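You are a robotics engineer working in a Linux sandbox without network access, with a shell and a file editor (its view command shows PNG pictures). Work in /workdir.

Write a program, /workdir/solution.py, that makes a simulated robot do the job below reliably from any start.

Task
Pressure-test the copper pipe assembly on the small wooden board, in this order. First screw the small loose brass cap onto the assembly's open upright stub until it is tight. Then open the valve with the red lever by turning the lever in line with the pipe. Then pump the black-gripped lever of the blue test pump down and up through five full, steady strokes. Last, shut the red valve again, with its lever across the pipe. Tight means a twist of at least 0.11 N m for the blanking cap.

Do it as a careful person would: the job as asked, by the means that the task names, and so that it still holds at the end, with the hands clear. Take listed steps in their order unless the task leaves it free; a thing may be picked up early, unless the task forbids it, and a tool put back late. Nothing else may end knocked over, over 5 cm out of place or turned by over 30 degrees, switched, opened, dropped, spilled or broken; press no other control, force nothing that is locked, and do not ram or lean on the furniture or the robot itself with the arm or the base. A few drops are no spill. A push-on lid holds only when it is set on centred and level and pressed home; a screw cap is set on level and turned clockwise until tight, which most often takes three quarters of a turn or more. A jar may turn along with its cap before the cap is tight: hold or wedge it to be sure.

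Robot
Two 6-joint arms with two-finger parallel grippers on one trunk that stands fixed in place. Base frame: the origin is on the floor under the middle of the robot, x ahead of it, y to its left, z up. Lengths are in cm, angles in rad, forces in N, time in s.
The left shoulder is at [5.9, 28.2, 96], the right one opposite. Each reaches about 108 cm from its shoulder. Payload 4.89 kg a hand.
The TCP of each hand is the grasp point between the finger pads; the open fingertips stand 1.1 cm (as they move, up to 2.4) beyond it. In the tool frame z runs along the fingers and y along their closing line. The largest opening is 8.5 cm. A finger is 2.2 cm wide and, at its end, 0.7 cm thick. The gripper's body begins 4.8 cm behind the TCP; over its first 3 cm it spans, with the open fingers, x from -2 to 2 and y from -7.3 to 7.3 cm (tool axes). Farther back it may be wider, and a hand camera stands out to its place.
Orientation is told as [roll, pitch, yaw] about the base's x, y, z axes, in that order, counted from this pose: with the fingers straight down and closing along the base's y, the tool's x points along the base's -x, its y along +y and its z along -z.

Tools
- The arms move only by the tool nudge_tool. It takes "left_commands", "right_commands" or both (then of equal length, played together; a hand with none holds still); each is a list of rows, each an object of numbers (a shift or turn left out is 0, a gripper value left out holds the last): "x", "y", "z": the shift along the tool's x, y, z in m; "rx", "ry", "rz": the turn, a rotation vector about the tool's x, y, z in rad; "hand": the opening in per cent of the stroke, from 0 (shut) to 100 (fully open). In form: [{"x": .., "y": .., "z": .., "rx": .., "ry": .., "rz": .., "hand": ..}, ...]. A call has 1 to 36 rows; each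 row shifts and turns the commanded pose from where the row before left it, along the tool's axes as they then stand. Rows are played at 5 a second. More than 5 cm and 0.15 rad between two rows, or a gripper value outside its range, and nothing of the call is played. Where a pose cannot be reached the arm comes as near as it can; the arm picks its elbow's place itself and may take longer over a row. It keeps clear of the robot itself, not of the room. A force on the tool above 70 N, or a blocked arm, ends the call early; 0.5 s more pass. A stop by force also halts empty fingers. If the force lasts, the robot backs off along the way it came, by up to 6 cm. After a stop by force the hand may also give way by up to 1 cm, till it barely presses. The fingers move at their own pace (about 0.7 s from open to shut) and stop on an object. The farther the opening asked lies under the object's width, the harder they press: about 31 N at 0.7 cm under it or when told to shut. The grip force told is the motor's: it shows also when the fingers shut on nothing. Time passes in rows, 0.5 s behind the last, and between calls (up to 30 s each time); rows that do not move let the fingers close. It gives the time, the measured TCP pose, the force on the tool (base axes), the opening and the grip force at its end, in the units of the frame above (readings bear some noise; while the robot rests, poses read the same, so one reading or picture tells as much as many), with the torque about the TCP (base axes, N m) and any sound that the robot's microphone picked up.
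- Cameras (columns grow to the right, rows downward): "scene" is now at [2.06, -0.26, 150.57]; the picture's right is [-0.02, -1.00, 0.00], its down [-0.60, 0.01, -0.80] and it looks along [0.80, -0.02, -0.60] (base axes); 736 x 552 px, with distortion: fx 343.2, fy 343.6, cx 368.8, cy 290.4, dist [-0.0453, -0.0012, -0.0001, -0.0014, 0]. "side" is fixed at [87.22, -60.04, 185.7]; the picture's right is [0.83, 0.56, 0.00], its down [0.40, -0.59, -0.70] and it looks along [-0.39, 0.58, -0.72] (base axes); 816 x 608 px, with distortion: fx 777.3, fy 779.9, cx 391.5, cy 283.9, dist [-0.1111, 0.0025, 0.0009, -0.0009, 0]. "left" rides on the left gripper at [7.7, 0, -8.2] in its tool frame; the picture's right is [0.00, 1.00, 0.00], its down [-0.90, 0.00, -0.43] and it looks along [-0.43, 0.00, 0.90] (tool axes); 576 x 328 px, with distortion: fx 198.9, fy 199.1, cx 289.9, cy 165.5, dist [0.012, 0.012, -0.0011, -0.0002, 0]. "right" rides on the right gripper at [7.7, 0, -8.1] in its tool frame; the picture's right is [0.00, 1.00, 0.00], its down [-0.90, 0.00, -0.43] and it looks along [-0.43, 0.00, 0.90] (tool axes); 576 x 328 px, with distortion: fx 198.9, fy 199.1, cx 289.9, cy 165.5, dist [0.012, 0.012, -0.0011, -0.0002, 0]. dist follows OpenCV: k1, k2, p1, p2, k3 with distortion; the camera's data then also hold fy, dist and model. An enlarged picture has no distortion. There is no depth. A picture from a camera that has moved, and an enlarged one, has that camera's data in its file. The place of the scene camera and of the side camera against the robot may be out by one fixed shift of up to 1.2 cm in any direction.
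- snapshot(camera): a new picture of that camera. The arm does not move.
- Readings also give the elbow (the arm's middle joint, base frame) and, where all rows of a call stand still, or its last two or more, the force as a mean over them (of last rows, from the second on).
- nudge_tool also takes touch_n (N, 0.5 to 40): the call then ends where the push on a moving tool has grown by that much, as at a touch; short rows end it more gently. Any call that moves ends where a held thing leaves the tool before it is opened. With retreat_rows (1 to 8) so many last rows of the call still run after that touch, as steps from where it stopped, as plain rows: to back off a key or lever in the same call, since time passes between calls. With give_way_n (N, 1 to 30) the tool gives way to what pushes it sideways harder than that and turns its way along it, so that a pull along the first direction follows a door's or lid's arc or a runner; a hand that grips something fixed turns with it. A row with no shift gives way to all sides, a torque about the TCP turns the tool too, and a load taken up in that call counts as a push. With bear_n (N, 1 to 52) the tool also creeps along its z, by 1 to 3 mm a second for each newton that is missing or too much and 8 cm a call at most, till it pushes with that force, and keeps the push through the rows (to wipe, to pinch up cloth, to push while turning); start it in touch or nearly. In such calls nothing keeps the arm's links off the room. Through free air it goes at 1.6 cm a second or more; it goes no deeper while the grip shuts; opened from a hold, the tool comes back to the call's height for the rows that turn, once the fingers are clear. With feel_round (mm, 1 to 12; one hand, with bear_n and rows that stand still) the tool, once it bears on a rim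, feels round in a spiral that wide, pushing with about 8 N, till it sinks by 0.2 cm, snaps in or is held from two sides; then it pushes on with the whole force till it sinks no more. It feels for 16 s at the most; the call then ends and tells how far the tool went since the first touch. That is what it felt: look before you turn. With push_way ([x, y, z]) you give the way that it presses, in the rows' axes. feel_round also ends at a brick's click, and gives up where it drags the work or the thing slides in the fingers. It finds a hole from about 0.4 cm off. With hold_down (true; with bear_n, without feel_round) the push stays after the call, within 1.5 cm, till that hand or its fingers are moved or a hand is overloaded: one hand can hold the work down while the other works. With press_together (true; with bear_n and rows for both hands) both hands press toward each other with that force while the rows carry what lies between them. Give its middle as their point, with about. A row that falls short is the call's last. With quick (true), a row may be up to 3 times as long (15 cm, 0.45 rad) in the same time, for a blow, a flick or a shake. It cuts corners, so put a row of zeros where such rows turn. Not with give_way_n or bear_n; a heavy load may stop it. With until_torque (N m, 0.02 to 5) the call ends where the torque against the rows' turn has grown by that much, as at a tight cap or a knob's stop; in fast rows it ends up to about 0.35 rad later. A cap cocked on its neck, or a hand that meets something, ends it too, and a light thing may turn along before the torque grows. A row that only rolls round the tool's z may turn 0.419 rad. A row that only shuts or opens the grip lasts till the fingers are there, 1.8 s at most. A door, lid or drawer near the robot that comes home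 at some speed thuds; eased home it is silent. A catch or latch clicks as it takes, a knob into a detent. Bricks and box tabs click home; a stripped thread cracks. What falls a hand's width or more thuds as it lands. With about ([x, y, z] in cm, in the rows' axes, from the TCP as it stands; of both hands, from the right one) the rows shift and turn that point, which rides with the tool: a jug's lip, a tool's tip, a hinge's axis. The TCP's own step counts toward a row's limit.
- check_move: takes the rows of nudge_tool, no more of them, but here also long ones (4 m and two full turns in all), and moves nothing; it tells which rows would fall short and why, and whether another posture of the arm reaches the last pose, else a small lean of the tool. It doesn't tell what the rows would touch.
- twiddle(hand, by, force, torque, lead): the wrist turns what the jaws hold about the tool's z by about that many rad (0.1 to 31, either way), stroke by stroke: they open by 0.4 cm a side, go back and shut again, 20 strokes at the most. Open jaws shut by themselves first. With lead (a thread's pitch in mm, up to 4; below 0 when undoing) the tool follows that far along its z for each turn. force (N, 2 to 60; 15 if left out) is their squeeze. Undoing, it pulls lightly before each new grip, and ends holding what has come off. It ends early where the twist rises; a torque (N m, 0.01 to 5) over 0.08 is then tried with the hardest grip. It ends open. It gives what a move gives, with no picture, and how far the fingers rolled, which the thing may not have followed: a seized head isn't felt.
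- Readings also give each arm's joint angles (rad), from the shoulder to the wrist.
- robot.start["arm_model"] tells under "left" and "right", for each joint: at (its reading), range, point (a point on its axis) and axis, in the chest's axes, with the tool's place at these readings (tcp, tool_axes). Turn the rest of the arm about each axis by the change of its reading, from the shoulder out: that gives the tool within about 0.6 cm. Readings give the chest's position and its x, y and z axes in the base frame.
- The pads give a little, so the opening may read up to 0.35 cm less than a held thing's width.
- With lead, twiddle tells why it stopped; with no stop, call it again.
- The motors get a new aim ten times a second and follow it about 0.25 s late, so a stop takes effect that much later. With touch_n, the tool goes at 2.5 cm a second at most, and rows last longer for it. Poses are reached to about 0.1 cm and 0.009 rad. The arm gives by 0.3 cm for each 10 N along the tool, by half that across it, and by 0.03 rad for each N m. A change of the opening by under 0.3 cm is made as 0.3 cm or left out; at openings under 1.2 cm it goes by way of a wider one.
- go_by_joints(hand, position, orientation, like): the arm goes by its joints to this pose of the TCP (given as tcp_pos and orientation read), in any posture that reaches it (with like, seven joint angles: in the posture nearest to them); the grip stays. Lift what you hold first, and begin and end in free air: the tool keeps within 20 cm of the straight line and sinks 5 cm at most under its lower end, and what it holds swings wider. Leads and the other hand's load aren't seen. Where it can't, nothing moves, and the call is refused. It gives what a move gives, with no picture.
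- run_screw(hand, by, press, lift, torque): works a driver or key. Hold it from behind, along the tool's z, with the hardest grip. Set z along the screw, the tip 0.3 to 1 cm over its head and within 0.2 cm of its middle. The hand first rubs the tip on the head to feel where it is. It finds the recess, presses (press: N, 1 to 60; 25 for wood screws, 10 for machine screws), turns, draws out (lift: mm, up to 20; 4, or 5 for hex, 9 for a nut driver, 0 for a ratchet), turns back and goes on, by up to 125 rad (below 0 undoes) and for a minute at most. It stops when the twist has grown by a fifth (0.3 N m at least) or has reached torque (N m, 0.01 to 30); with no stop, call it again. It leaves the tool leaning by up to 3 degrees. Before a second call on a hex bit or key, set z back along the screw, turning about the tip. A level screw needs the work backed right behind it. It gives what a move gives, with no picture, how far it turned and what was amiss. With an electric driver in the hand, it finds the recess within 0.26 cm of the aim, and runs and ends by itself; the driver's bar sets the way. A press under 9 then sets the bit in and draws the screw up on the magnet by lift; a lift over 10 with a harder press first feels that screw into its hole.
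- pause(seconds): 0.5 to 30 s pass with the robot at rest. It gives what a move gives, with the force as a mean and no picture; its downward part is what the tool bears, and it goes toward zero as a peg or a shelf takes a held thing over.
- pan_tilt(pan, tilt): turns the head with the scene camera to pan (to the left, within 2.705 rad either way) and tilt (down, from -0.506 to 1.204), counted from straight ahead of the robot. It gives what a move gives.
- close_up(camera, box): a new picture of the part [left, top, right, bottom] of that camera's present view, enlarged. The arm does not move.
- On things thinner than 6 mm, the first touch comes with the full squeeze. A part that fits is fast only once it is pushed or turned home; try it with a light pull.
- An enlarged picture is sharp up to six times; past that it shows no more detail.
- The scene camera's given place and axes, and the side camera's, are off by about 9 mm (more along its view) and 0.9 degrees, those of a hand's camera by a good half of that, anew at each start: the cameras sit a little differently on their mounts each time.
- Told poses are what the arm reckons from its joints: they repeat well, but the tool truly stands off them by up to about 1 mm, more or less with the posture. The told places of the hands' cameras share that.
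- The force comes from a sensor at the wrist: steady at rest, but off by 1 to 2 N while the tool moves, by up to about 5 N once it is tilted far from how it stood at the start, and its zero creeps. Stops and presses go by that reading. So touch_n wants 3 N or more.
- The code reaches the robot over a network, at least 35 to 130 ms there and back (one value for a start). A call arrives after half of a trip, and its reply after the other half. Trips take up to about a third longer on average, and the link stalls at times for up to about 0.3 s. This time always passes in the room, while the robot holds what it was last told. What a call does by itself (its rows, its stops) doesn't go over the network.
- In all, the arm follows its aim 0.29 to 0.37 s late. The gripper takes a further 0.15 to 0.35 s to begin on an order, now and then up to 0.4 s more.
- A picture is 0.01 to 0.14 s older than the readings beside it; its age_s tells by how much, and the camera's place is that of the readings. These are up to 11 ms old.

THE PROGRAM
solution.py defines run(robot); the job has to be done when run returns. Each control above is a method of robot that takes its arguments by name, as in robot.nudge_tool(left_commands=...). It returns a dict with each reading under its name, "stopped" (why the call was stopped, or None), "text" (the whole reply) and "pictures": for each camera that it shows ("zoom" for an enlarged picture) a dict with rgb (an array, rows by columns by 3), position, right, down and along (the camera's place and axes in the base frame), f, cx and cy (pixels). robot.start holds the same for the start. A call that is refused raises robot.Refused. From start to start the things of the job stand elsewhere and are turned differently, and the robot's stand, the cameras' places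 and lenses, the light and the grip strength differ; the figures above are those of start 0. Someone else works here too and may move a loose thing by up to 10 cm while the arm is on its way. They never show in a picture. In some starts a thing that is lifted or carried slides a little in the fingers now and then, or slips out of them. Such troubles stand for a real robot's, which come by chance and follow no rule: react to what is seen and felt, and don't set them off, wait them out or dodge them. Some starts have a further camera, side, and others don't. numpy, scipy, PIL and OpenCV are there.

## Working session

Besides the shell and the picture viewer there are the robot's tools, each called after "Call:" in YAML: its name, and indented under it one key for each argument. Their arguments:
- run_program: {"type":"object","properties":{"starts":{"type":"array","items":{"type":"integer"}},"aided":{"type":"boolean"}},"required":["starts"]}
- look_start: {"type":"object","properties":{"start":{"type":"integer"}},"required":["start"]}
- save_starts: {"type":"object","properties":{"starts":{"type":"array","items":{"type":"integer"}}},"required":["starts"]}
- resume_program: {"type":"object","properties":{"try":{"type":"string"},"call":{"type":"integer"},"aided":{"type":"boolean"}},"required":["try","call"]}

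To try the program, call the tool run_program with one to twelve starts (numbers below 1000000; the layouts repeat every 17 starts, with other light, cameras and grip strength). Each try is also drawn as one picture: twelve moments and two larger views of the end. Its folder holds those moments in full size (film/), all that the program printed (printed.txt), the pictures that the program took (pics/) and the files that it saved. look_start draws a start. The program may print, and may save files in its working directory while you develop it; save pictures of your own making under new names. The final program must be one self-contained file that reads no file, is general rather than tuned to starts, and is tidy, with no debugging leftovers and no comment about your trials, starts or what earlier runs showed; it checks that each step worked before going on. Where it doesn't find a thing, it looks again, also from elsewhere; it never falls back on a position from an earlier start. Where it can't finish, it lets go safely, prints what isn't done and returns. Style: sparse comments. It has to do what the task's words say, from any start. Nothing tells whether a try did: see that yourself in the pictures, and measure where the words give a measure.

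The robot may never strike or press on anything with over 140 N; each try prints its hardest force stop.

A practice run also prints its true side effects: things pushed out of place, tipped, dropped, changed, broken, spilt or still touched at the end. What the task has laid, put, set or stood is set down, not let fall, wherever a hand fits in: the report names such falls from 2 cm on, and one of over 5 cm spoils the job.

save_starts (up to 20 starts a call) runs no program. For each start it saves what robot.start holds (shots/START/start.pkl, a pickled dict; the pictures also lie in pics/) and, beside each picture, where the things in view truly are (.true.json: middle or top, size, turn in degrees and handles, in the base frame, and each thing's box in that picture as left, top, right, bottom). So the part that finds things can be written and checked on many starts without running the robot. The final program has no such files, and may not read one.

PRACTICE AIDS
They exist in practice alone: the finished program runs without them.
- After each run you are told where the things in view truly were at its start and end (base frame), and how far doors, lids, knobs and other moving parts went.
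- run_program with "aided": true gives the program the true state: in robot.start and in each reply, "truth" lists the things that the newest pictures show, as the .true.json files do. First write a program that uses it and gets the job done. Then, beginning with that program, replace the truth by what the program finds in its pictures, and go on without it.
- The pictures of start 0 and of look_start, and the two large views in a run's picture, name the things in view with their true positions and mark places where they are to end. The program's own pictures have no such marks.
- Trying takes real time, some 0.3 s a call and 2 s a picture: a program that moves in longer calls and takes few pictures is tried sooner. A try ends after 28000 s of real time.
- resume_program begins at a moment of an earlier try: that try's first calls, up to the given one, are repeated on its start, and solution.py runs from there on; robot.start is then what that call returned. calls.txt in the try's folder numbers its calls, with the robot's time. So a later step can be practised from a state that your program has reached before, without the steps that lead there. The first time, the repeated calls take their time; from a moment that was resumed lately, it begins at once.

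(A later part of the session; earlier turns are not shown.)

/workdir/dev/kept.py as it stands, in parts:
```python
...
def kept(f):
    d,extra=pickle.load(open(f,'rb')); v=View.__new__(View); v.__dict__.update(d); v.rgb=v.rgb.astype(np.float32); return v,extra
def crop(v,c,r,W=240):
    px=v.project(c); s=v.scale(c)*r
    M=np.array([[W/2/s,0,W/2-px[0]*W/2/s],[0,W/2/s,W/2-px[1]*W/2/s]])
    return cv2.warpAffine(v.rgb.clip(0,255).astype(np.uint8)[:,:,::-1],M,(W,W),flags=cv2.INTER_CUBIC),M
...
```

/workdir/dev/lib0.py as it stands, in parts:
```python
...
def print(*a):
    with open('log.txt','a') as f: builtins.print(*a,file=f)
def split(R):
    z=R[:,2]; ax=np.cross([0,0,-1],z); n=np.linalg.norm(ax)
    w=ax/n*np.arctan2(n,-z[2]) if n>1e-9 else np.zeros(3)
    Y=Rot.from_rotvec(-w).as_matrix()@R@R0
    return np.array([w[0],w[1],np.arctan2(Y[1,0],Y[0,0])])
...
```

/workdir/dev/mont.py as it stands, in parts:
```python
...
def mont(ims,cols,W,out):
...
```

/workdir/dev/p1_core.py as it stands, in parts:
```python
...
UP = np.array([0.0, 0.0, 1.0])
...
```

```bash
cd /workdir/dev; cat p4_job.py
```

```text
from p3_robot import *  # DEV


# ---------------------------------------------------------------- room for the hand

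ASSEMBLY_BRASS = [((-1.8, -3.2, 3.2), (1.8, 3.2, 7.4)), ((-8.6, 9.2, 3.2), (-1.5, 12.8, 7.4)),
                  ((-1.3, 19.7, 8.2), (1.3, 22.3, 11))]
ASSEMBLY_SOLIDS = ASSEMBLY_BRASS + [((-6, -8, 0), (6, 25, 1.8)), ((-1.3, -14, 0), (1.3, 22.2, 6.2)),
                                    ((-7.7, -0.8, 7.6), (1, 0.8, 8.6)), ((-5.8, 3.3, 7.6), (-4.2, 12, 8.6))]
PUMP_SOLIDS = [((-26, -10.5, 0), (10, 10.5, 14)), ((-37, -2, 14), (4, 8, 40))]


def lattice(low, high):
    return np.array(list(itertools.product(*(np.linspace(a, b, int(b - a) + 2) for a, b in zip(low, high)))))


HALF_HAND = np.vstack([lattice((-1.1, 2.3, -0.5), (1.1, 3.1, 2.2)), lattice((-1.4, 2, -2.5), (1.4, 4.5, -0.5)),
                       lattice((-2, 1.5, -7.8), (2, 6, -2.5)), lattice((-4.3, 0, -24), (4.3, 4.3, -7.8)),
                       lattice((4, 0, -11), (10, 3.5, -6.5))])
HAND = np.vstack([HALF_HAND, HALF_HAND * [1, -1, 1]])


def gaps(points, pose, solids):
    """How near the points come to each solid."""
    local = (points - pose[:3]) @ turn(z=pose[3])
    return [np.linalg.norm(local - np.clip(local, low, high), axis=1).min() for low, high in solids]


# ---------------------------------------------------------------- the job

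FINGERTIP = 2.25
CAP_OPENING = 55
THREAD_START, SEATED = 1.65, 1.2
STROKES = 5


def lying(axes):
    return abs(axes[2, 2]) < 0.7


def grasp(middle, axes, yaw, lean):
    """The hand round a resting cap, as deep as the fingertips can go."""
    tool = attitude(yaw, lean, yaw)
    room = (1.4 if lying(axes) else 1.2) - 0.25 - 1.1 * abs(np.sin(lean))
    return middle - (FINGERTIP - room / np.cos(lean)) * tool[:, 2], tool


class Job:
    def __init__(self, robot):
        self.robot = robot
        self.head = Camera(robot, "scene")
        self.arms = self.fitter, self.pumper = Arm(robot, "left"), Arm(robot, "right")
        self.assembly = self.pump = self.spot = None
        self.held = None
        self.blocked = 0

    # ------------------------------------------------------------ finding things

    def head_looks(self):
        yield self.head
        for arm in self.arms:
            arm.park()
        for pan, tilt in (0, 0.65), (0.5, 0.7), (-0.5, 0.7), (0, 1.0), (0, 0.3), (1.1, 0.7), (-1.1, 0.7):
            self.robot.pan_tilt(pan=pan, tilt=tilt)
            yield self.head

    def search(self, finder, name):
        for camera in self.head_looks():
            found = finder(camera.photo())
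            if found is not None:
                return found
        raise Failure(f"the {name} is not in sight")

    def survey(self):
        self.assembly = self.search(find_assembly, "pipe assembly")
        self.pump = self.search(lambda view: find_pump(view, self.assembly[2]), "pump")
        log("rough", self.assembly, self.pump)  # DEV
        if self.pump[1] > self.assembly[1]:
            self.pumper, self.fitter = self.arms
        rough = self.assembly
        self.measure_assembly()
        self.pump[:3] += self.assembly[:3] - rough[:3]

    def measure_assembly(self):
        """Fit the assembly from all round and from close over the stub, which also calibrates the hand camera."""
        arm, pose = self.fitter, self.assembly
        for attempt in range(3):
            arm.face(placed([-6, 10, 7.4], pose), 32, yaw=deg(25) * attempt)
            views = [arm.camera.photo()]
            seen = find_assembly(views[0])
            pose = pose if seen is None else seen
            for yaw, lean in (0, 30), (-50, 15), (70, 20):
                arm.face(placed([-2, 10, 7.4], pose), 26, deg(yaw), deg(lean))
                views.append(arm.camera.zoom(placed(box((-9, -4, 5), (5, 24, 10)), pose)))
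            spread = [2, 2, 2, 0.1, 0.05]
            pose, _ = fit(lambda p: assembly_model(p)[:2], pose, spread, views, [1.5, 1.5, 1, 0.6, 0.4], True)
            pose, match = fit(assembly_model, pose, spread, views, [0.8, 0.6, 0.4, 0.3], True)
            log("assembly", pose, match.mean(0))  # DEV
            if match.mean() < 0.35:
                continue
            stub = placed(STUB, pose)
            for yaw in 90, -90:
                arm.travel(stub + 6 * UP, attitude(arm.bearing(stub) + deg(yaw)))
                views.append(arm.camera.zoom(stub + box((-3, -3, -3), (3, 3, 3))))
            pose, match = fit(assembly_model, pose, spread, views, [0.6, 0.4, 0.3, 0.3, 0.2, 0.2, 0.15], True)
            log("assembly", pose, match.mean(0), match[-2:, 3:], arm.camera.mount)  # DEV
            if match.mean() > 0.4 and match[-2:, 3:].mean() > 0.5:
                self.assembly = pose
                return
        raise Failure("the pipe assembly cannot be measured")

    def resting_places(self, view, pixel):
        """Where a cap that shows at this pixel may rest: on the bench, the board or the stub."""
        places = []
        for height, solid in (0, None), (1.8, BOARD), (STUB[2], STUB[None]):
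            place = view.at_height(pixel, self.assembly[2] + height + 1.2) - 1.2 * UP
            if solid is None or gaps(place[None], self.assembly, [(solid.min(0), solid.max(0))])[0] < 1.2:
                places.append(place)
        return places

    def loose_brass(self, view, near):
        """Pixels of cap-sized brass patches that are no part of the fittings, the nearest first."""
        mask = brass_mask(view)
        for low, high in ASSEMBLY_BRASS:
            corners = np.clip(view.project(placed(box(low, high), self.assembly)), -5000, 5000)
            cv2.fillConvexPoly(mask, cv2.convexHull(corners.astype(np.int32)), 0)
        found = []
        for pixel, area in blobs(mask, 12):
            if view.ray(pixel)[2] < -0.25:
                places = self.resting_places(view, pixel)
                sized = any(0.25 < area / covers(view, CAP + place) < 1.6 for place in places)
                if sized and np.linalg.norm(places[0] - self.fitter.shoulder) < 105:
                    found.append((min(np.linalg.norm(place - near) for place in places), pixel))
        return [pixel for _, pixel in sorted(found, key=lambda item: item[0])]

    def see_cap(self, camera, near):
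        """The cap's middle and axes, whichever way up it lies; None if this camera doesn't show it."""
        photo = camera.photo()
        lies = [(1.2, turn(z=deg(yaw)) @ turn(x=roll)) for yaw in (0, 20, 40) for roll in (0, np.pi)]
        lies += [(1.4, turn(z=deg(yaw)) @ turn(x=np.pi / 2)) for yaw in range(0, 360, 30)]
        for pixel in self.loose_brass(photo, near)[:5]:
            places = self.resting_places(photo, pixel)
            view = camera.zoom(places[-1] + box((-3, -3, -1), (3, 3, 4)), photo)
            fits = [fit_cap(view, place + height * UP, axes, [1, 1, 0.1, 1e-3, 1e-3, 0.3],
                            [0.8, 0.6, 0.4, 0.3, 0.2, 0.15, 0.1])
                    for place in places for height, axes in lies]
            match, middle, axes = max(fits, key=lambda item: item[0])
            log("see", camera.name, match, middle, axes[:, 2], np.degrees(heading(axes[:, 0])), [np.array([max([f[0] for f in fits if abs(f[2][2, 2] - s) < .3]) for s in (1, 0, -1)])])  # DEV
            keep("see", view, places)  # DEV
            if match > 0.6:
                return middle, axes
        return None

    def cap_looks(self, near):
        arm = self.fitter
        arm.face(near, 34)
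        yield arm.camera
        yield from self.head_looks()
        for x, y, yaw in (-8, 22, 0), (4, 20, 110), (4, 0, -110), (-12, -5, 0), (-8, 42, 0), (10, 10, 150):
            arm.face(placed([x, y, 0], self.assembly), 38, deg(yaw))
            yield arm.camera

    def find_cap(self, near):
        arm = self.fitter
        for camera in self.cap_looks(near):
            cap = self.see_cap(camera, near)
            if cap and camera is self.head:
                for yaw in 0, 90, -90:
                    arm.face(cap[0], 30, deg(yaw))
                    closer = self.see_cap(arm.camera, cap[0])
                    if closer:
                        return closer
            elif cap:
                return cap
        raise Failure("the cap is not in sight")

    def look_at_held_cap(self):
        """Update where the cap sits between the fingers. False if it doesn't show there."""
        arm = self.fitter
        middle, axes = arm.position + arm.axes @ self.held[0], arm.axes @ self.held[1]
        view = arm.camera.zoom(middle + box((-2.2, -2.2, -3), (2.2, 2.2, 2.2)))
        fits = [fit_cap(view, middle + slide * arm.axes[:, 2], turn(*deg(tilt) * arm.axes[:, 1]) @ axes,
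                        [0.3, 0.3, 0.3, 0.08, 0.08, 0.08], [0.5, 0.4, 0.3, 0.2, 0.15, 0.1, 0.1])
                for slide in (0, 0.5, 1.0, 1.5) for tilt in (0, -15, 15)]
        match, middle, axes = max(fits, key=lambda item: item[0])
        log("held", match, (middle - arm.position) @ arm.axes, middle, axes[:, 2])  # DEV
        keep("held", view, (arm.position, arm.axes))  # DEV
        if match > 0.55:
            offset, axis = (middle - arm.position) @ arm.axes, axes[:, 2] @ arm.axes
            self.held = offset * [1, 0, 1], turn(y=np.arctan2(-axis[0], -axis[2])) @ DOWN
        return match > 0.55

    # ------------------------------------------------------------ handling the cap

    def holding(self):
        if self.held and not 2.1 < self.fitter.width < 3.4:
            self.held = None
        return self.held is not None

    def roomiest(self, options, skip=0):
        """Of the (cost, position, axes) options, the cheapest that leaves the hand room and is in reach."""
        arm, ranked = self.fitter, []
        for cost, position, axes in options:
            points = position + HAND @ axes.T
            room = np.array(gaps(points, self.assembly, ASSEMBLY_SOLIDS) + gaps(points, self.pump, PUMP_SOLIDS))
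            roll = abs(arm.lean_and_yaw(position, axes)[2] - arm.bearing(position))
            if room.min() > 0.1 and roll < deg(165):
                ranked.append((cost + roll / 2 + 8 * np.maximum(1 - room, 0).sum(), position, axes))
        ranked.sort(key=lambda item: item[0])
        for _, position, axes in ranked[skip:] + ranked[:skip]:
            if arm.reaches((position - 8 * axes[:, 2], axes), (position, axes)):
                return position, axes
        raise Failure("there is no room for the hand at the cap")

    def grasps(self, middle, axes):
        """Grasps across two faces of the cap, from straight above or leaning along these faces."""
        first, step = (heading(axes[:, 2]), 90) if lying(axes) else (heading(axes[:, 0]), 60)
        for yaw, lean in itertools.product(first + deg(np.arange(0, 360, step)), deg([0, 15, -15, 30, -30])):
            yield (10 * abs(lean), *grasp(middle, axes, yaw, lean))

    def carrying_height(self, position):
        return np.array([*position[:2], max(position[2], self.assembly[2] + STUB[2] + 4.7)])

    def take(self, cap, position, axes):
        """Grip the cap at this pose, if a last look from close by shows it unmoved. Returns the cap as last seen."""
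        arm, hover = self.fitter, position - 6 * axes[:, 2]
        above = self.carrying_height(hover)
        arm.travel(above, axes, hand=CAP_OPENING)
        arrived = arm.move(hover, step=0.5, touch_n=8)
        if arrived:
            arm.settle()
            seen = self.see_cap(arm.camera, cap[0])
            if seen is None or not self.same_cap(cap, seen):
                arm.move(above)
                return seen
            arrived = arm.move(position + seen[0] - cap[0], step=0.5, touch_n=8)
            cap = seen
        if arrived:
            arm.grip(0)
            self.held = (cap[0] - arm.position) @ arm.axes, arm.axes.T @ cap[1]
        if self.holding():
            self.blocked = 0
        else:
            self.blocked += 1
            self.withdraw()
        return cap if self.held else None

    @staticmethod
    def same_cap(first, second):
        spin = heading(first[1][:, 0]) - heading(second[1][:, 0])
        return (np.linalg.norm(first[0] - second[0]) < 1 and first[1][:, 2] @ second[1][:, 2] > 0.98
                and abs(wrap(spin, deg(60))) < deg(8))

    def withdraw(self):
        arm = self.fitter
        self.held = None
        arm.grip(CAP_OPENING)
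        arm.back_off(5)
        arm.move(self.carrying_height(arm.aim))

    def put_down(self, tools):
        """Set the held cap on its spot on the bench with one of the (cost, tool axes), and let go."""
        arm = self.fitter
        offset, axes = self.held
        options = [(cost, self.spot - tool @ offset - (CAP @ (tool @ axes)[2]).min() * UP, tool) for cost, tool in tools]
        position, tool = self.roomiest(options)
        start, end = arm.aim + 3.5 * UP, position + 3.5 * UP
        if np.linalg.norm(start - end) > 6:
            start, end = self.carrying_height(start), self.carrying_height(end)
        upright = [attitude(arm.lean_and_yaw(*pose)[2]) for pose in ((start, arm.aim_axes), (end, tool))]
        legs = [(start, arm.aim_axes), (start, upright[0]), (end, upright[1]), (end, tool), (position + 1.5 * UP, tool)]
        if arm.play(arm.path(legs, step=1.5)):
            arm.move(position - 0.5 * UP, step=0.3, touch_n=4)
        self.withdraw()

    def set_aside(self):
        """Put the held cap down the same way up; one on its side with the closed end toward the robot."""
        arm = self.fitter
        axes = arm.aim_axes @ self.held[1]
        spins = deg(np.arange(-180, 180, 20))
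        if lying(axes):
            wanted = arm.bearing(self.spot) + np.pi - heading(axes[:, 2])
            self.put_down([(3 * abs(spin), turn(z=wanted + spin) @ arm.aim_axes) for spin in spins])
        else:
            tool = turn(*-leaning(axes[:, 2] * np.sign(axes[2, 2]))) @ arm.aim_axes
            self.put_down([(abs(spin), turn(z=spin) @ tool) for spin in spins])

    def tipping_grasp(self, middle, axes):
        """The grasp from which tip_over brings the closed end a quarter turn up; None if the cap lies badly for it."""
        bearing = self.fitter.bearing(middle)
        off = wrap(heading(-axes[:, 2]) - bearing) if lying(axes) else wrap(heading(axes[:, 0]) - bearing, deg(60))
        if abs(off) > deg(35) or np.linalg.norm(middle - self.spot) > 4:
            return None
        return grasp(middle, axes, bearing + off, -deg(25))

    def tip_over(self):
        yaws = self.fitter.bearing(self.spot) + deg([135, -135])
        self.put_down([(0, attitude(yaw, deg(52), yaw)) for yaw in yaws])

    def set_on_stub(self):
        """Carry the cap over the stub, see how it sits in the fingers, and lower it level till it touches."""
        arm, stub = self.fitter, placed(STUB, self.assembly)
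        tool = attitude(arm.bearing(stub) + deg(125))
        start, above = self.carrying_height(arm.aim), self.carrying_height(stub)
        across = level(self.assembly[3]) * np.sign(level(self.assembly[3]) @ (arm.shoulder - stub))
        beside = above + across * np.clip((start - stub) @ across, 0, 12)
        if not arm.play(arm.path([(start, arm.aim_axes), (beside, tool), (above, tool)], step=2)):
            return False
        arm.settle()
        if not self.holding() or not self.look_at_held_cap():
            return False
        offset, axis = self.held[0], arm.axes @ self.held[1][:, 2]
        if axis[2] < np.cos(deg(10)) or offset[2] > 2.3:
            return False
        tool = turn(*-leaning(axis)) @ arm.axes
        contact = stub + THREAD_START * UP - tool @ offset
        if not arm.move(contact + 1.2 * UP, tool):
            return False
        touched = not arm.move(contact - 0.9 * UP, step=0.25, touch_n=4)
        log("touch", touched, arm.position - contact)  # DEV
        return touched and self.holding()

    def twist(self, angle, step=deg(8), **options):
        """Turn the held cap clockwise about its axis. False if the turn was stopped."""
        arm = self.fitter
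        middle = arm.aim + arm.aim_axes @ self.held[0]
        spins = np.linspace(0, -angle, int(np.ceil(abs(angle) / step)) + 1)[1:]
        return arm.play([swung(arm.aim, arm.aim_axes, middle, spin * UP) for spin in spins], **options)

    def on_thread(self):
        """Pull lightly at the cap, and come back."""
        arm = self.fitter
        start, ease = arm.aim, 0.05 * np.clip(arm.force[2], 0, 8)
        arm.move(start + (ease + 0.35) * UP, step=0.25)
        arm.feel()
        fast = self.holding() and arm.force[2] < -3
        arm.move(start + ease * UP)
        return fast

    def regrip(self):
        """Let go of the cap on the stub, wind the wrist back by whole flats, and grip it again."""
        arm, stub = self.fitter, placed(STUB, self.assembly)
        arm.grip(CAP_OPENING)
        yaw = arm.lean_and_yaw(arm.position, arm.axes)[2]
        yaw += deg(60) * ((arm.bearing(stub) + deg(135) - yaw) // deg(60))
        arm.travel(stub + 5 * UP, attitude(yaw))
        arm.move(stub + (SEATED + 1.45) * UP)
        arm.feel()
        slack = arm.torque[2]
        arm.grip(0)
        self.held = np.array([0, 0, 1.35]), DOWN
        return slack

    def screw(self):
        """Screw the cap that rests on the stub home. False if it didn't take the thread or came off again."""
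        arm = self.fitter
        start = arm.aim_axes
        if not self.twist(deg(240), bear_n=6, until_torque=0.3):
            if self.holding():
                turned = (heading(start[:, 0]) - heading(arm.axes[:, 0])) % (2 * np.pi)
                self.twist(-min(turned + deg(20), deg(260)))
            return False
        if not self.on_thread():
            return False
        for _ in range(4):
            slack = self.regrip()
            if not self.holding():
                return False
            if not self.twist(deg(200), step=deg(6), bear_n=4, until_torque=0.3):
                break
        for _ in range(20):
            arm.feel()
            log("twist", arm.torque[2] - slack)  # DEV
            if not self.holding():
                return False
            if arm.torque[2] - slack > 0.27:
                return True
            self.twist(deg(0.6))
        raise Failure("the cap does not come up tight")

    def cap_is_seated(self):
        arm, stub = self.fitter, placed(STUB, self.assembly)
        arm.travel(stub + 9 * UP, attitude(arm.bearing(stub)), hand=100)
        view = arm.camera.zoom(stub + box((-3, -3, -2), (3, 3, 4)))
        fits = [fit_cap(view, stub + SEATED * UP, turn(z=deg(yaw)), [0.1, 0.1, 0.3, 0.05, 0.05, 0.3],
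                        [0.5, 0.4, 0.3, 0.2, 0.15, 0.1]) for yaw in (0, 20, 40)]
        match, middle, axes = max(fits, key=lambda item: item[0])
        log("seated", match, middle - stub, axes[:, 2])  # DEV
        return match > 0.55 and np.linalg.norm(middle - stub - SEATED * UP) < 0.35 and axes[2, 2] > np.cos(deg(6))

    def cap_the_stub(self):
        arm, stub = self.fitter, placed(STUB, self.assembly)
        near, cap = placed([0, 8, 0], self.assembly), None
        for _ in range(25):
            cap = cap or self.find_cap(near)
            near, upright = cap[0], cap[1][2, 2] > 0.5
            if self.spot is None:
                self.spot = np.array([*near[:2], self.assembly[2]])
            tipping = None if upright else self.tipping_grasp(*cap)
            cap = self.take(cap, *(tipping or self.roomiest(self.grasps(*cap), self.blocked)))
            if not self.held:
                continue
            plumb = arm.axes[2, 2] < -np.cos(deg(5))
            if tipping:
                self.tip_over()
            elif upright and plumb and (near[2] > stub[2] or self.set_on_stub()) and self.screw():
                self.withdraw()
                if self.cap_is_seated():
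                    return
            elif self.holding():
                self.set_aside()
            else:
                self.withdraw()
            near, cap = np.array([*arm.position[:2], self.assembly[2]]), None
        raise Failure("the cap could not be screwed on")

    # ------------------------------------------------------------ the valve

    def lever_pose(self, angle, aside=0.0, back=0.0):
        """The hand astride the red lever."""
        pivot, yaw = self.assembly[:3], self.assembly[3]
        bearing = self.fitter.bearing(pivot)
        middle = bearing + wrap(yaw + OPEN / 2 - bearing, np.pi)
        axes = attitude(middle + angle - OPEN / 2, deg(12), bearing + np.pi)
        return pivot + turn(z=yaw + angle) @ [-5, aside, 8.2] - (1.65 + back) * axes[:, 2], axes

    def lever_angle(self):
        view = self.fitter.camera.zoom(placed(box((-9, -9, 8), (2, 2, 9)), self.assembly))
        angles = deg(np.arange(-14, 105, 2))
        spine = np.array([[-radius, 0, 8.5] for radius in range(2, 8)])
        pixels = view.project(np.array([placed(spine @ turn(z=angle).T, self.assembly) for angle in angles]))
        redness = view.sample(pixels, red_mask(view).astype(np.float32)).mean(1)
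        if redness.max() < 0.4:
            return None
        guess = angles[redness > redness.max() - 0.05].mean()
        (angle,), match = fit(lambda x: assembly_model([*self.assembly[:4], *x])[:1], [guess], [0.1], [view],
                              [0.6, 0.4, 0.2])
        log("lever", np.degrees(guess), np.degrees(angle), match)  # DEV
        return angle

    def turn_valve(self, goal):
        arm, angle = self.fitter, OPEN - goal
        for attempt in range(5):
            arm.travel(*self.lever_pose(angle, back=6), hand=30)
            seen = self.lever_angle()
            if seen is None:
                arm.face(placed([-3, -3, 8], self.assembly), 24)
                seen = self.lever_angle()
            need(seen is not None, "the red lever is not in sight")
            if abs(seen - goal) < deg(3):
                return
            angle = float(np.clip(seen, SHUT, OPEN))
            arm.travel(*self.lever_pose(angle, back=3), hand=30)
            if arm.move(*self.lever_pose(angle), step=0.5, touch_n=6):
                way, gap = np.sign(goal - seen), (arm.width - 1.6) / 2
                easing = goal - way * min(deg(8), abs(goal - angle))
                if arm.play([self.lever_pose(a, -way * gap) for a in np.linspace(angle, easing, 17)[1:]]):
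                    last = np.linspace(easing, goal + way * deg(8), 13)[1:]
                    arm.play([self.lever_pose(a, -way * gap) for a in last], touch_n=6)
                    arm.move(*self.lever_pose(goal))
                    angle = goal
            arm.back_off(6)
        raise Failure("the red lever does not reach its end")

    # ------------------------------------------------------------ the pump

    def measure_pump(self):
        arm, pose = self.pumper, self.pump
        for attempt in range(3):
            target = placed(GRIP.mean(0) + [5.5, 0, -2.4], pose)
            arm.face(target, 30 + 4 * attempt, 0, deg(25))
            views = [arm.camera.photo()]
            pose, _ = fit(pump_model, pose, [2, 2, 1, 0.05], views, [3, 2.5, 2, 1.5, 1])
            lever = placed(np.vstack([GRIP, PUMP_PIVOT + box((-3, -3, -3), (3, 3, 3))]), pose)
            views.append(arm.camera.zoom(lever, views[0]))
            for way in -1, 1:
                arm.face(target, 26 + 4 * attempt, way * deg(50), deg(35), way * deg(35))
                views.append(arm.camera.zoom(lever))
            pose, match = fit(pump_model, pose, [2, 2, 2, 0.05], views, [1.5, 1.5, 1, 1, 0.6, 0.5, 0.4, 0.3, 0.2], True)
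            log("pump", pose, match.mean(0), arm.camera.mount)  # DEV
            if match.mean() > 0.45 and match[:, 0].mean() > 0.45:
                self.pump = pose
                return
        raise Failure("the pump cannot be measured")

    def handle_pose(self, angle, back=0.0):
        """The hand on the pump's grip, with the lever pressed down by an angle."""
        yaw, handle = self.pump[3], placed(GRIP.mean(0), self.pump)
        bearing = self.pumper.bearing(handle)
        axes = attitude(bearing + wrap(yaw - bearing, np.pi), deg(10), yaw + np.pi)
        return swung(handle - back * axes[:, 2], axes, placed(PUMP_PIVOT, self.pump), angle * level(yaw - np.pi / 2))

    def half_stroke(self, start, end):
        """One smooth sweep of the lever. False if the hand lost the grip or didn't get there."""
        arm = self.pumper
        shares = (1 - np.cos(np.linspace(0, np.pi, 13)[1:])) / 2
        swept = arm.play([self.handle_pose(start + (end - start) * share) for share in shares])
        miss = np.linalg.norm(arm.position - self.handle_pose(np.clip(end, 0, PUMP_TRAVEL))[0])
        log("miss", miss)  # DEV
        return swept and miss < 1 and abs(arm.width - 2.7) < 0.4

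    def needle(self):
        """Where the gauge's red needle shows, in cm across the view; None if it doesn't."""
        dial = placed([2.6, 5.1, 23.2], self.pump)
        view = self.pumper.camera.zoom(dial + box((-3, -3, -3), (3, 3, 3)))
        keep("gauge", view, dial)  # DEV
        rows, columns = np.nonzero(red(view.rgb) > 25)
        offsets = (np.column_stack([columns, rows]) - view.project(dial)) / view.scale(dial)
        offsets = offsets[np.linalg.norm(offsets, axis=1) < 2.5]
        log("needle", len(offsets), offsets.mean(0))  # DEV
        return offsets.mean(0) if len(offsets) > 10 else None

    def pump_up(self):
        arm, strokes = self.pumper, 0
        self.fitter.park()
        self.measure_pump()
        arm.travel(*self.handle_pose(0, back=7), hand=80)
        before = self.needle()
        bottom = PUMP_TRAVEL + deg(1)
        for _ in range(3):
            if arm.move(*self.handle_pose(0), step=0.5, touch_n=8):
                arm.grip(0)
                gripped = abs(arm.width - 2.7) < 0.4
                while gripped and strokes < STROKES:
                    gripped = self.half_stroke(0, bottom)
                    strokes += gripped
                    gripped = self.half_stroke(bottom, 0) if gripped else arm.move(*self.handle_pose(0)) and False
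                arm.grip(80)
            arm.travel(*self.handle_pose(0, back=7))
            if strokes == STROKES:
                break
            self.measure_pump()
            arm.travel(*self.handle_pose(0, back=7), hand=80)
        after = self.needle()
        arm.park()
        need(strokes == STROKES, f"only {strokes} full strokes were made")
        need(before is None or after is None or np.linalg.norm(after - before) > 0.25, "the gauge shows no pressure")

    # ------------------------------------------------------------ the end

    def stand_clear(self):
        if self.holding():
            self.set_aside()
        for arm in self.arms:
            arm.park()


def run(robot):
    job = Job(robot)
    steps = [("find the assembly and the pump", job.survey),
             ("screw the cap on tight", job.cap_the_stub),
             ("open the red valve", lambda: job.turn_valve(OPEN)),
             ("pump five strokes", job.pump_up),
             ("shut the red valve", lambda: job.turn_valve(SHUT))]
    try:
        while steps:
            steps[0][1]()
            steps.pop(0)
    except (Failure, robot.Refused) as reason:
        print(f"Stopped: {reason}. Not done: {'; '.join(name for name, _ in steps)}.")
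    else:
        print("The pressure test is done.")
    job.stand_clear()
```

```bash
cd /workdir/dev; cat devlog.py stage.py stage2.py kept.py data.py mont.py; ls ../runs; ls ../runs/014_start5; ls ../runs/014_start5/* | head -80
```

```text
def log(*a):
    with open('log.txt', 'a') as f, np.printoptions(precision=2, suppress=True, linewidth=250):
        print(*[round(float(x), 3) if isinstance(x, (float, np.floating)) else x for x in a], file=f)


def keep(name, view, extra, count=[0]):
    import pickle
    count[0] += 1
    rgb = view.rgb
    view.rgb = rgb.round().astype(np.uint8)
    pickle.dump((dict(view.__dict__), extra), open(f'{count[0]:02d}_{name}.pkl', 'wb'))
    view.rgb = rgb
def run(robot):
    job = Job(robot); arm = job.fitter
    def truth(tag):
        r = robot.snapshot(camera='left')
        log(tag, [(t['centre'], t['yaw'], t['tilt']) for t in r.get('truth', []) if t['name'] == 'blanking cap'])
    job.survey()
    cap = job.find_cap(placed([0, 8, 0], job.assembly))
    job.spot = np.array([*cap[0][:2], job.assembly[2]])
    def blind_take(cap, position, axes):
        arm.travel(job.carrying_height(position - 6 * axes[:, 2]), axes, hand=CAP_OPENING)
        arm.move(position - 6 * axes[:, 2]); job.see_cap(arm.camera, cap[0]); truth('hover')
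        arm.move(position, step=.5, touch_n=8); arm.grip(0)
        job.held = (cap[0] - arm.position) @ arm.axes, arm.axes.T @ cap[1]
    def looks():
        arm.park(); job.see_cap(job.head, job.spot)
        for yaw, d in ((0, 34), (70, 26), (-70, 22)):
            arm.face(job.spot, d, deg(yaw)); c = job.see_cap(arm.camera, job.spot); truth('look')
        return c
    blind_take(cap, *job.tipping_grasp(*cap))
    job.tip_over()
    cap = looks()
    blind_take(cap, *job.roomiest(job.grasps(*cap)))
    spin = arm.bearing(job.spot) - heading(cap[1][:, 2])
    job.put_down([(3 * abs(e), turn(z=spin + e) @ arm.aim_axes) for e in deg(np.arange(-180, 180, 20))])
    cap = looks()
    blind_take(cap, *job.tipping_grasp(cap[0], turn(z=np.pi) @ cap[1]))
    job.tip_over()
    c = looks()
    for d in (6, 3):
        arm.travel(np.array([*c[0][:2], job.spot[2] + d + 2.6]), attitude(0), hand=55); job.see_cap(arm.camera, job.spot)
    arm.back_off(10); arm.park()
def run(robot):
    job = Job(robot); arm = job.fitter
    def truth(tag):
        r = robot.snapshot(camera='left')
        t = [t for t in r.get('truth', []) if t['name'] == 'blanking cap']
        if t: log(tag, t[0]['centre'], t[0]['yaw'], t[0]['tilt'], 'rel', (t[0]['centre'] - arm.position) @ arm.axes)
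        return t[0] if t else None
    t = [t for t in robot.start['truth'] if t['name'] == 'blanking cap'][0]
    c = np.array(t['centre'])
    for off in ([-0.25, 0, 1.6], [-0.25, 0, 1.85]):
        tool = attitude(deg(-30), deg(30), deg(150))
        arm.travel(c - tool @ off - 10 * tool[:, 2], tool, hand=55)
        arm.move(c - tool @ off, step=.5, touch_n=6); truth('down')
        arm.grip(0); truth('grip')
        keep('g', arm.camera.zoom(c + box((-3, -3, -3), (3, 3, 3))), c)
        for d in (.5, .5, 1, 2, 4, 4):
            if not arm.move(arm.aim + d * UP): break
            truth('up')
        if arm.width > 2:
            arm.move(c - tool @ off + 1.5 * UP); arm.move(c - tool @ off - .5 * UP, step=.3, touch_n=4)
        arm.grip(55); arm.back_off(8); t = truth('end'); c = np.array(t['centre'])
        if t['tilt'] > 5: break
import pickle,numpy as np,glob,sys
from p4_job import *
import p4_job,p3_robot
p4_job.log=p3_robot.log=lambda *a:None
def kept(f):
    d,extra=pickle.load(open(f,'rb')); v=View.__new__(View); v.__dict__.update(d); v.rgb=v.rgb.astype(np.float32); return v,extra
def crop(v,c,r,W=240):
    px=v.project(c); s=v.scale(c)*r
    M=np.array([[W/2/s,0,W/2-px[0]*W/2/s],[0,W/2/s,W/2-px[1]*W/2/s]])
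    return cv2.warpAffine(v.rgb.clip(0,255).astype(np.uint8)[:,:,::-1],M,(W,W),flags=cv2.INTER_CUBIC),M
if __name__=='__main__':
    from mont import mont
    ims=[]
    for f in sorted(glob.glob(sys.argv[1]+'/*_see.pkl')):
        v,pl=kept(f); im,_=crop(v,pl[0]+1.2*UP,3); cv2.putText(im,f.split('/')[-1][:2],(4,16),0,.6,(255,255,255)); ims.append(im)
    mont(ims,7,240,'/workdir/pics/a.png')
import pickle,glob,os,numpy as np,cv2
RUNS=['/workdir/runs/009_start1','/workdir/runs/009_start4']+['/workdir/runs/010_start%d'%i for i in range(2,12)]
def load(run,name):
    r=pickle.load(open(f'{run}/{name}.pkl','rb')); return list(r['pictures'].values())[0],r['T']
def draw(view,parts,scale=1,col=(0,255,0)):
    im=cv2.resize(view.rgb.clip(0,255).astype(np.uint8)[:,:,::-1],None,fx=scale,fy=scale,interpolation=cv2.INTER_CUBIC).copy()
    for part in parts:
        px=(view.project(part[0])+.5)*scale-.5
        h=cv2.convexHull(px.astype(np.float32))[:,0]
        cv2.polylines(im,[np.round(h*16).astype(np.int32)],True,col,1,cv2.LINE_AA,4)
    return im
import sys,pickle,cv2,numpy as np
def load(f):
    if f.endswith('.pkl'):
        r=pickle.load(open(f,'rb')); p=list(r['pictures'].values())[0] if 'pictures' in r else r
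        return p['rgb'][:,:,::-1].copy()
    return cv2.imread(f)
def mont(ims,cols,W,out):
    t=[cv2.resize(i,(W,int(i.shape[0]*W/i.shape[1])),interpolation=cv2.INTER_AREA if i.shape[1]>W else cv2.INTER_CUBIC) for i in ims]
    rows=[]
    for k in range(0,len(t),cols):
        a=t[k:k+cols]; H=max(i.shape[0] for i in a)
        a=[cv2.copyMakeBorder(i,0,H-i.shape[0],0,0,0) for i in a]
        a+= [np.zeros_like(a[0])]*(cols-len(a))
        rows.append(np.hstack(a))
    cv2.imwrite(out,np.vstack(rows))
if __name__=='__main__':
    mont([load(f) for f in sys.argv[4:]],int(sys.argv[2]),int(sys.argv[3]),sys.argv[1])
002_start0
003_start0
004_start0
005_start0
006_start0
007_start1
007_start2
007_start4
008_start1
009_start1
009_start4
010_start10
010_start11
010_start2
010_start3
010_start4
010_start5
010_start6
010_start7
010_start8
010_start9
011_start3
012_start3
013_start3
013_start5
014_start3
014_start5
014_start6
01_see.pkl
02_see.pkl
03_see.pkl
04_see.pkl
05_see.pkl
06_see.pkl
07_see.pkl
08_see.pkl
09_see.pkl
10_see.pkl
11_see.pkl
calls.txt
film
film.png
log.txt
pics
printed.txt
solution.py
../runs/014_start5/01_see.pkl
../runs/014_start5/02_see.pkl
../runs/014_start5/03_see.pkl
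../runs/014_start5/04_see.pkl
../runs/014_start5/05_see.pkl
../runs/014_start5/06_see.pkl
../runs/014_start5/07_see.pkl
../runs/014_start5/08_see.pkl
../runs/014_start5/09_see.pkl
../runs/014_start5/10_see.pkl
../runs/014_start5/11_see.pkl
../runs/014_start5/calls.txt
../runs/014_start5/film.png
../runs/014_start5/log.txt
../runs/014_start5/printed.txt
../runs/014_start5/solution.py

../runs/014_start5/film:
00_0s.png
01_0s.png
02_11s.png
03_32s.png
04_43s.png
05_56s.png
06_62s.png
07_73s.png
08_84s.png
09_103s.png
10_114s.png
11_125s.png

../runs/014_start5/pics:
000_left.json
000_left.png
000_right.json
000_right.png
000_scene.json
000_scene.png
000_side.json
000_side.png
001_scene.json
001_scene.png
002_scene.json
002_scene.png
005_left.json
005_left.png
009_left.json
009_left.png
010_zoom.json
010_zoom.png
013_left.json
013_left.png
014_zoom.json
014_zoom.png
019_left.json
019_left.png
020_zoom.json
020_zoom.png
023_left.json
023_left.png
024_zoom.json
024_zoom.png
028_left.json
028_left.png
029_zoom.json
029_zoom.png
033_left.json
033_left.png
034_zoom.json
034_zoom.png
039_left.json
039_left.png
040_zoom.json
040_zoom.png
041_left.json
041_left.png
056_scene.json
056_scene.png
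057_zoom.json
057_zoom.png
```

```bash
cd /workdir/dev; python - <<'E'
from kept import *
from mont import mont
ims=[]
for run in ['012_start3','014_start3','014_start5','014_start6']:
    for f in sorted(glob.glob(f'../runs/{run}/*_see.pkl')):
        v,pl=kept(f); im,_=crop(v,pl[0]+1.2*UP,3); cv2.putText(im,run[1:3]+run[-1]+'/'+f.split('/')[-1][:2],(4,16),0,.6,(255,255,255)); ims.append(im)
print(len(ims))
mont(ims,10,190,'/workdir/pics/a.png')
E
cat ../runs/014_start5/log.txt | grep -v "^[0-9]" | cut -c1-220
```

```text
58
rough [74.79  3.29 90.15 -0.    0.01] [ 93.65 -30.05  89.52   0.01]
assembly [74.95  3.09 90.12  0.01  0.  ] [0.99 1.   0.85 0.96 0.97]
assembly [74.92  3.09 90.09 -0.    0.  ] [0.66 0.67 0.65 0.92 0.94] [[0.93 0.95]
 [0.84 0.84]] [ 0.76  0.25 -1.09 -0.    0.01 -0.  ]
see left 0.989 [60.96 10.1  91.31] [-0.  0.  1.] 30.106 [array([0.99, 0.53, 0.97])]
see left 0.993 [60.94 10.11 91.33] [-0.  0.  1.] 29.835 [array([0.99, 0.5 , 0.96])]
hover [([61.0, 10.0, 91.2], 180.0, 0)]
see scene 0.912 [60.12 10.85 91.49] [-0.87 -0.49 -0.  ] -60.768 [array([0.51, 0.91, 0.49])]
see left 0.66 [60.7 11.  91.5] [0.87 0.49 0.  ] 119.517 [array([0.37, 0.66, 0.37])]
look [([60.4, 10.7, 91.4], 119.0, 90)]
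see left 0.961 [60.3  10.79 91.5 ] [-0.87 -0.49 -0.  ] -60.851 [array([0.4 , 0.96, 0.41])]
look [([60.4, 10.7, 91.4], 119.0, 90)]
see left 0.895 [60.35 10.77 91.53] [-0.87 -0.49 -0.  ] -60.685 [array([0.34, 0.9 , 0.34])]
look [([60.4, 10.7, 91.4], 119.0, 90)]
see left 0.962 [60.33 10.8  91.51] [-0.87 -0.48 -0.  ] -61.005 [array([0.43, 0.96, 0.46])]
hover [([60.4, 10.7, 91.4], 119.0, 90)]
see scene 0.979 [60.61 10.34 91.5 ] [0.47 0.88 0.  ] 152.045 [array([0.42, 0.98, 0.36])]
see left 0.861 [60.89 10.29 91.45] [0.47 0.88 0.  ] 152.194 [array([0.41, 0.86, 0.43])]
look [([60.9, 10.2, 91.4], -28.0, 90)]
see left 0.988 [60.79 10.29 91.49] [0.47 0.88 0.  ] 151.837 [array([0.36, 0.99, 0.43])]
look [([60.9, 10.2, 91.4], -28.0, 90)]
see left 0.941 [60.81 10.26 91.51] [ 0.47  0.88 -0.  ] 151.785 [array([0.39, 0.94, 0.37])]
look [([60.9, 10.2, 91.4], -28.0, 90)]
```

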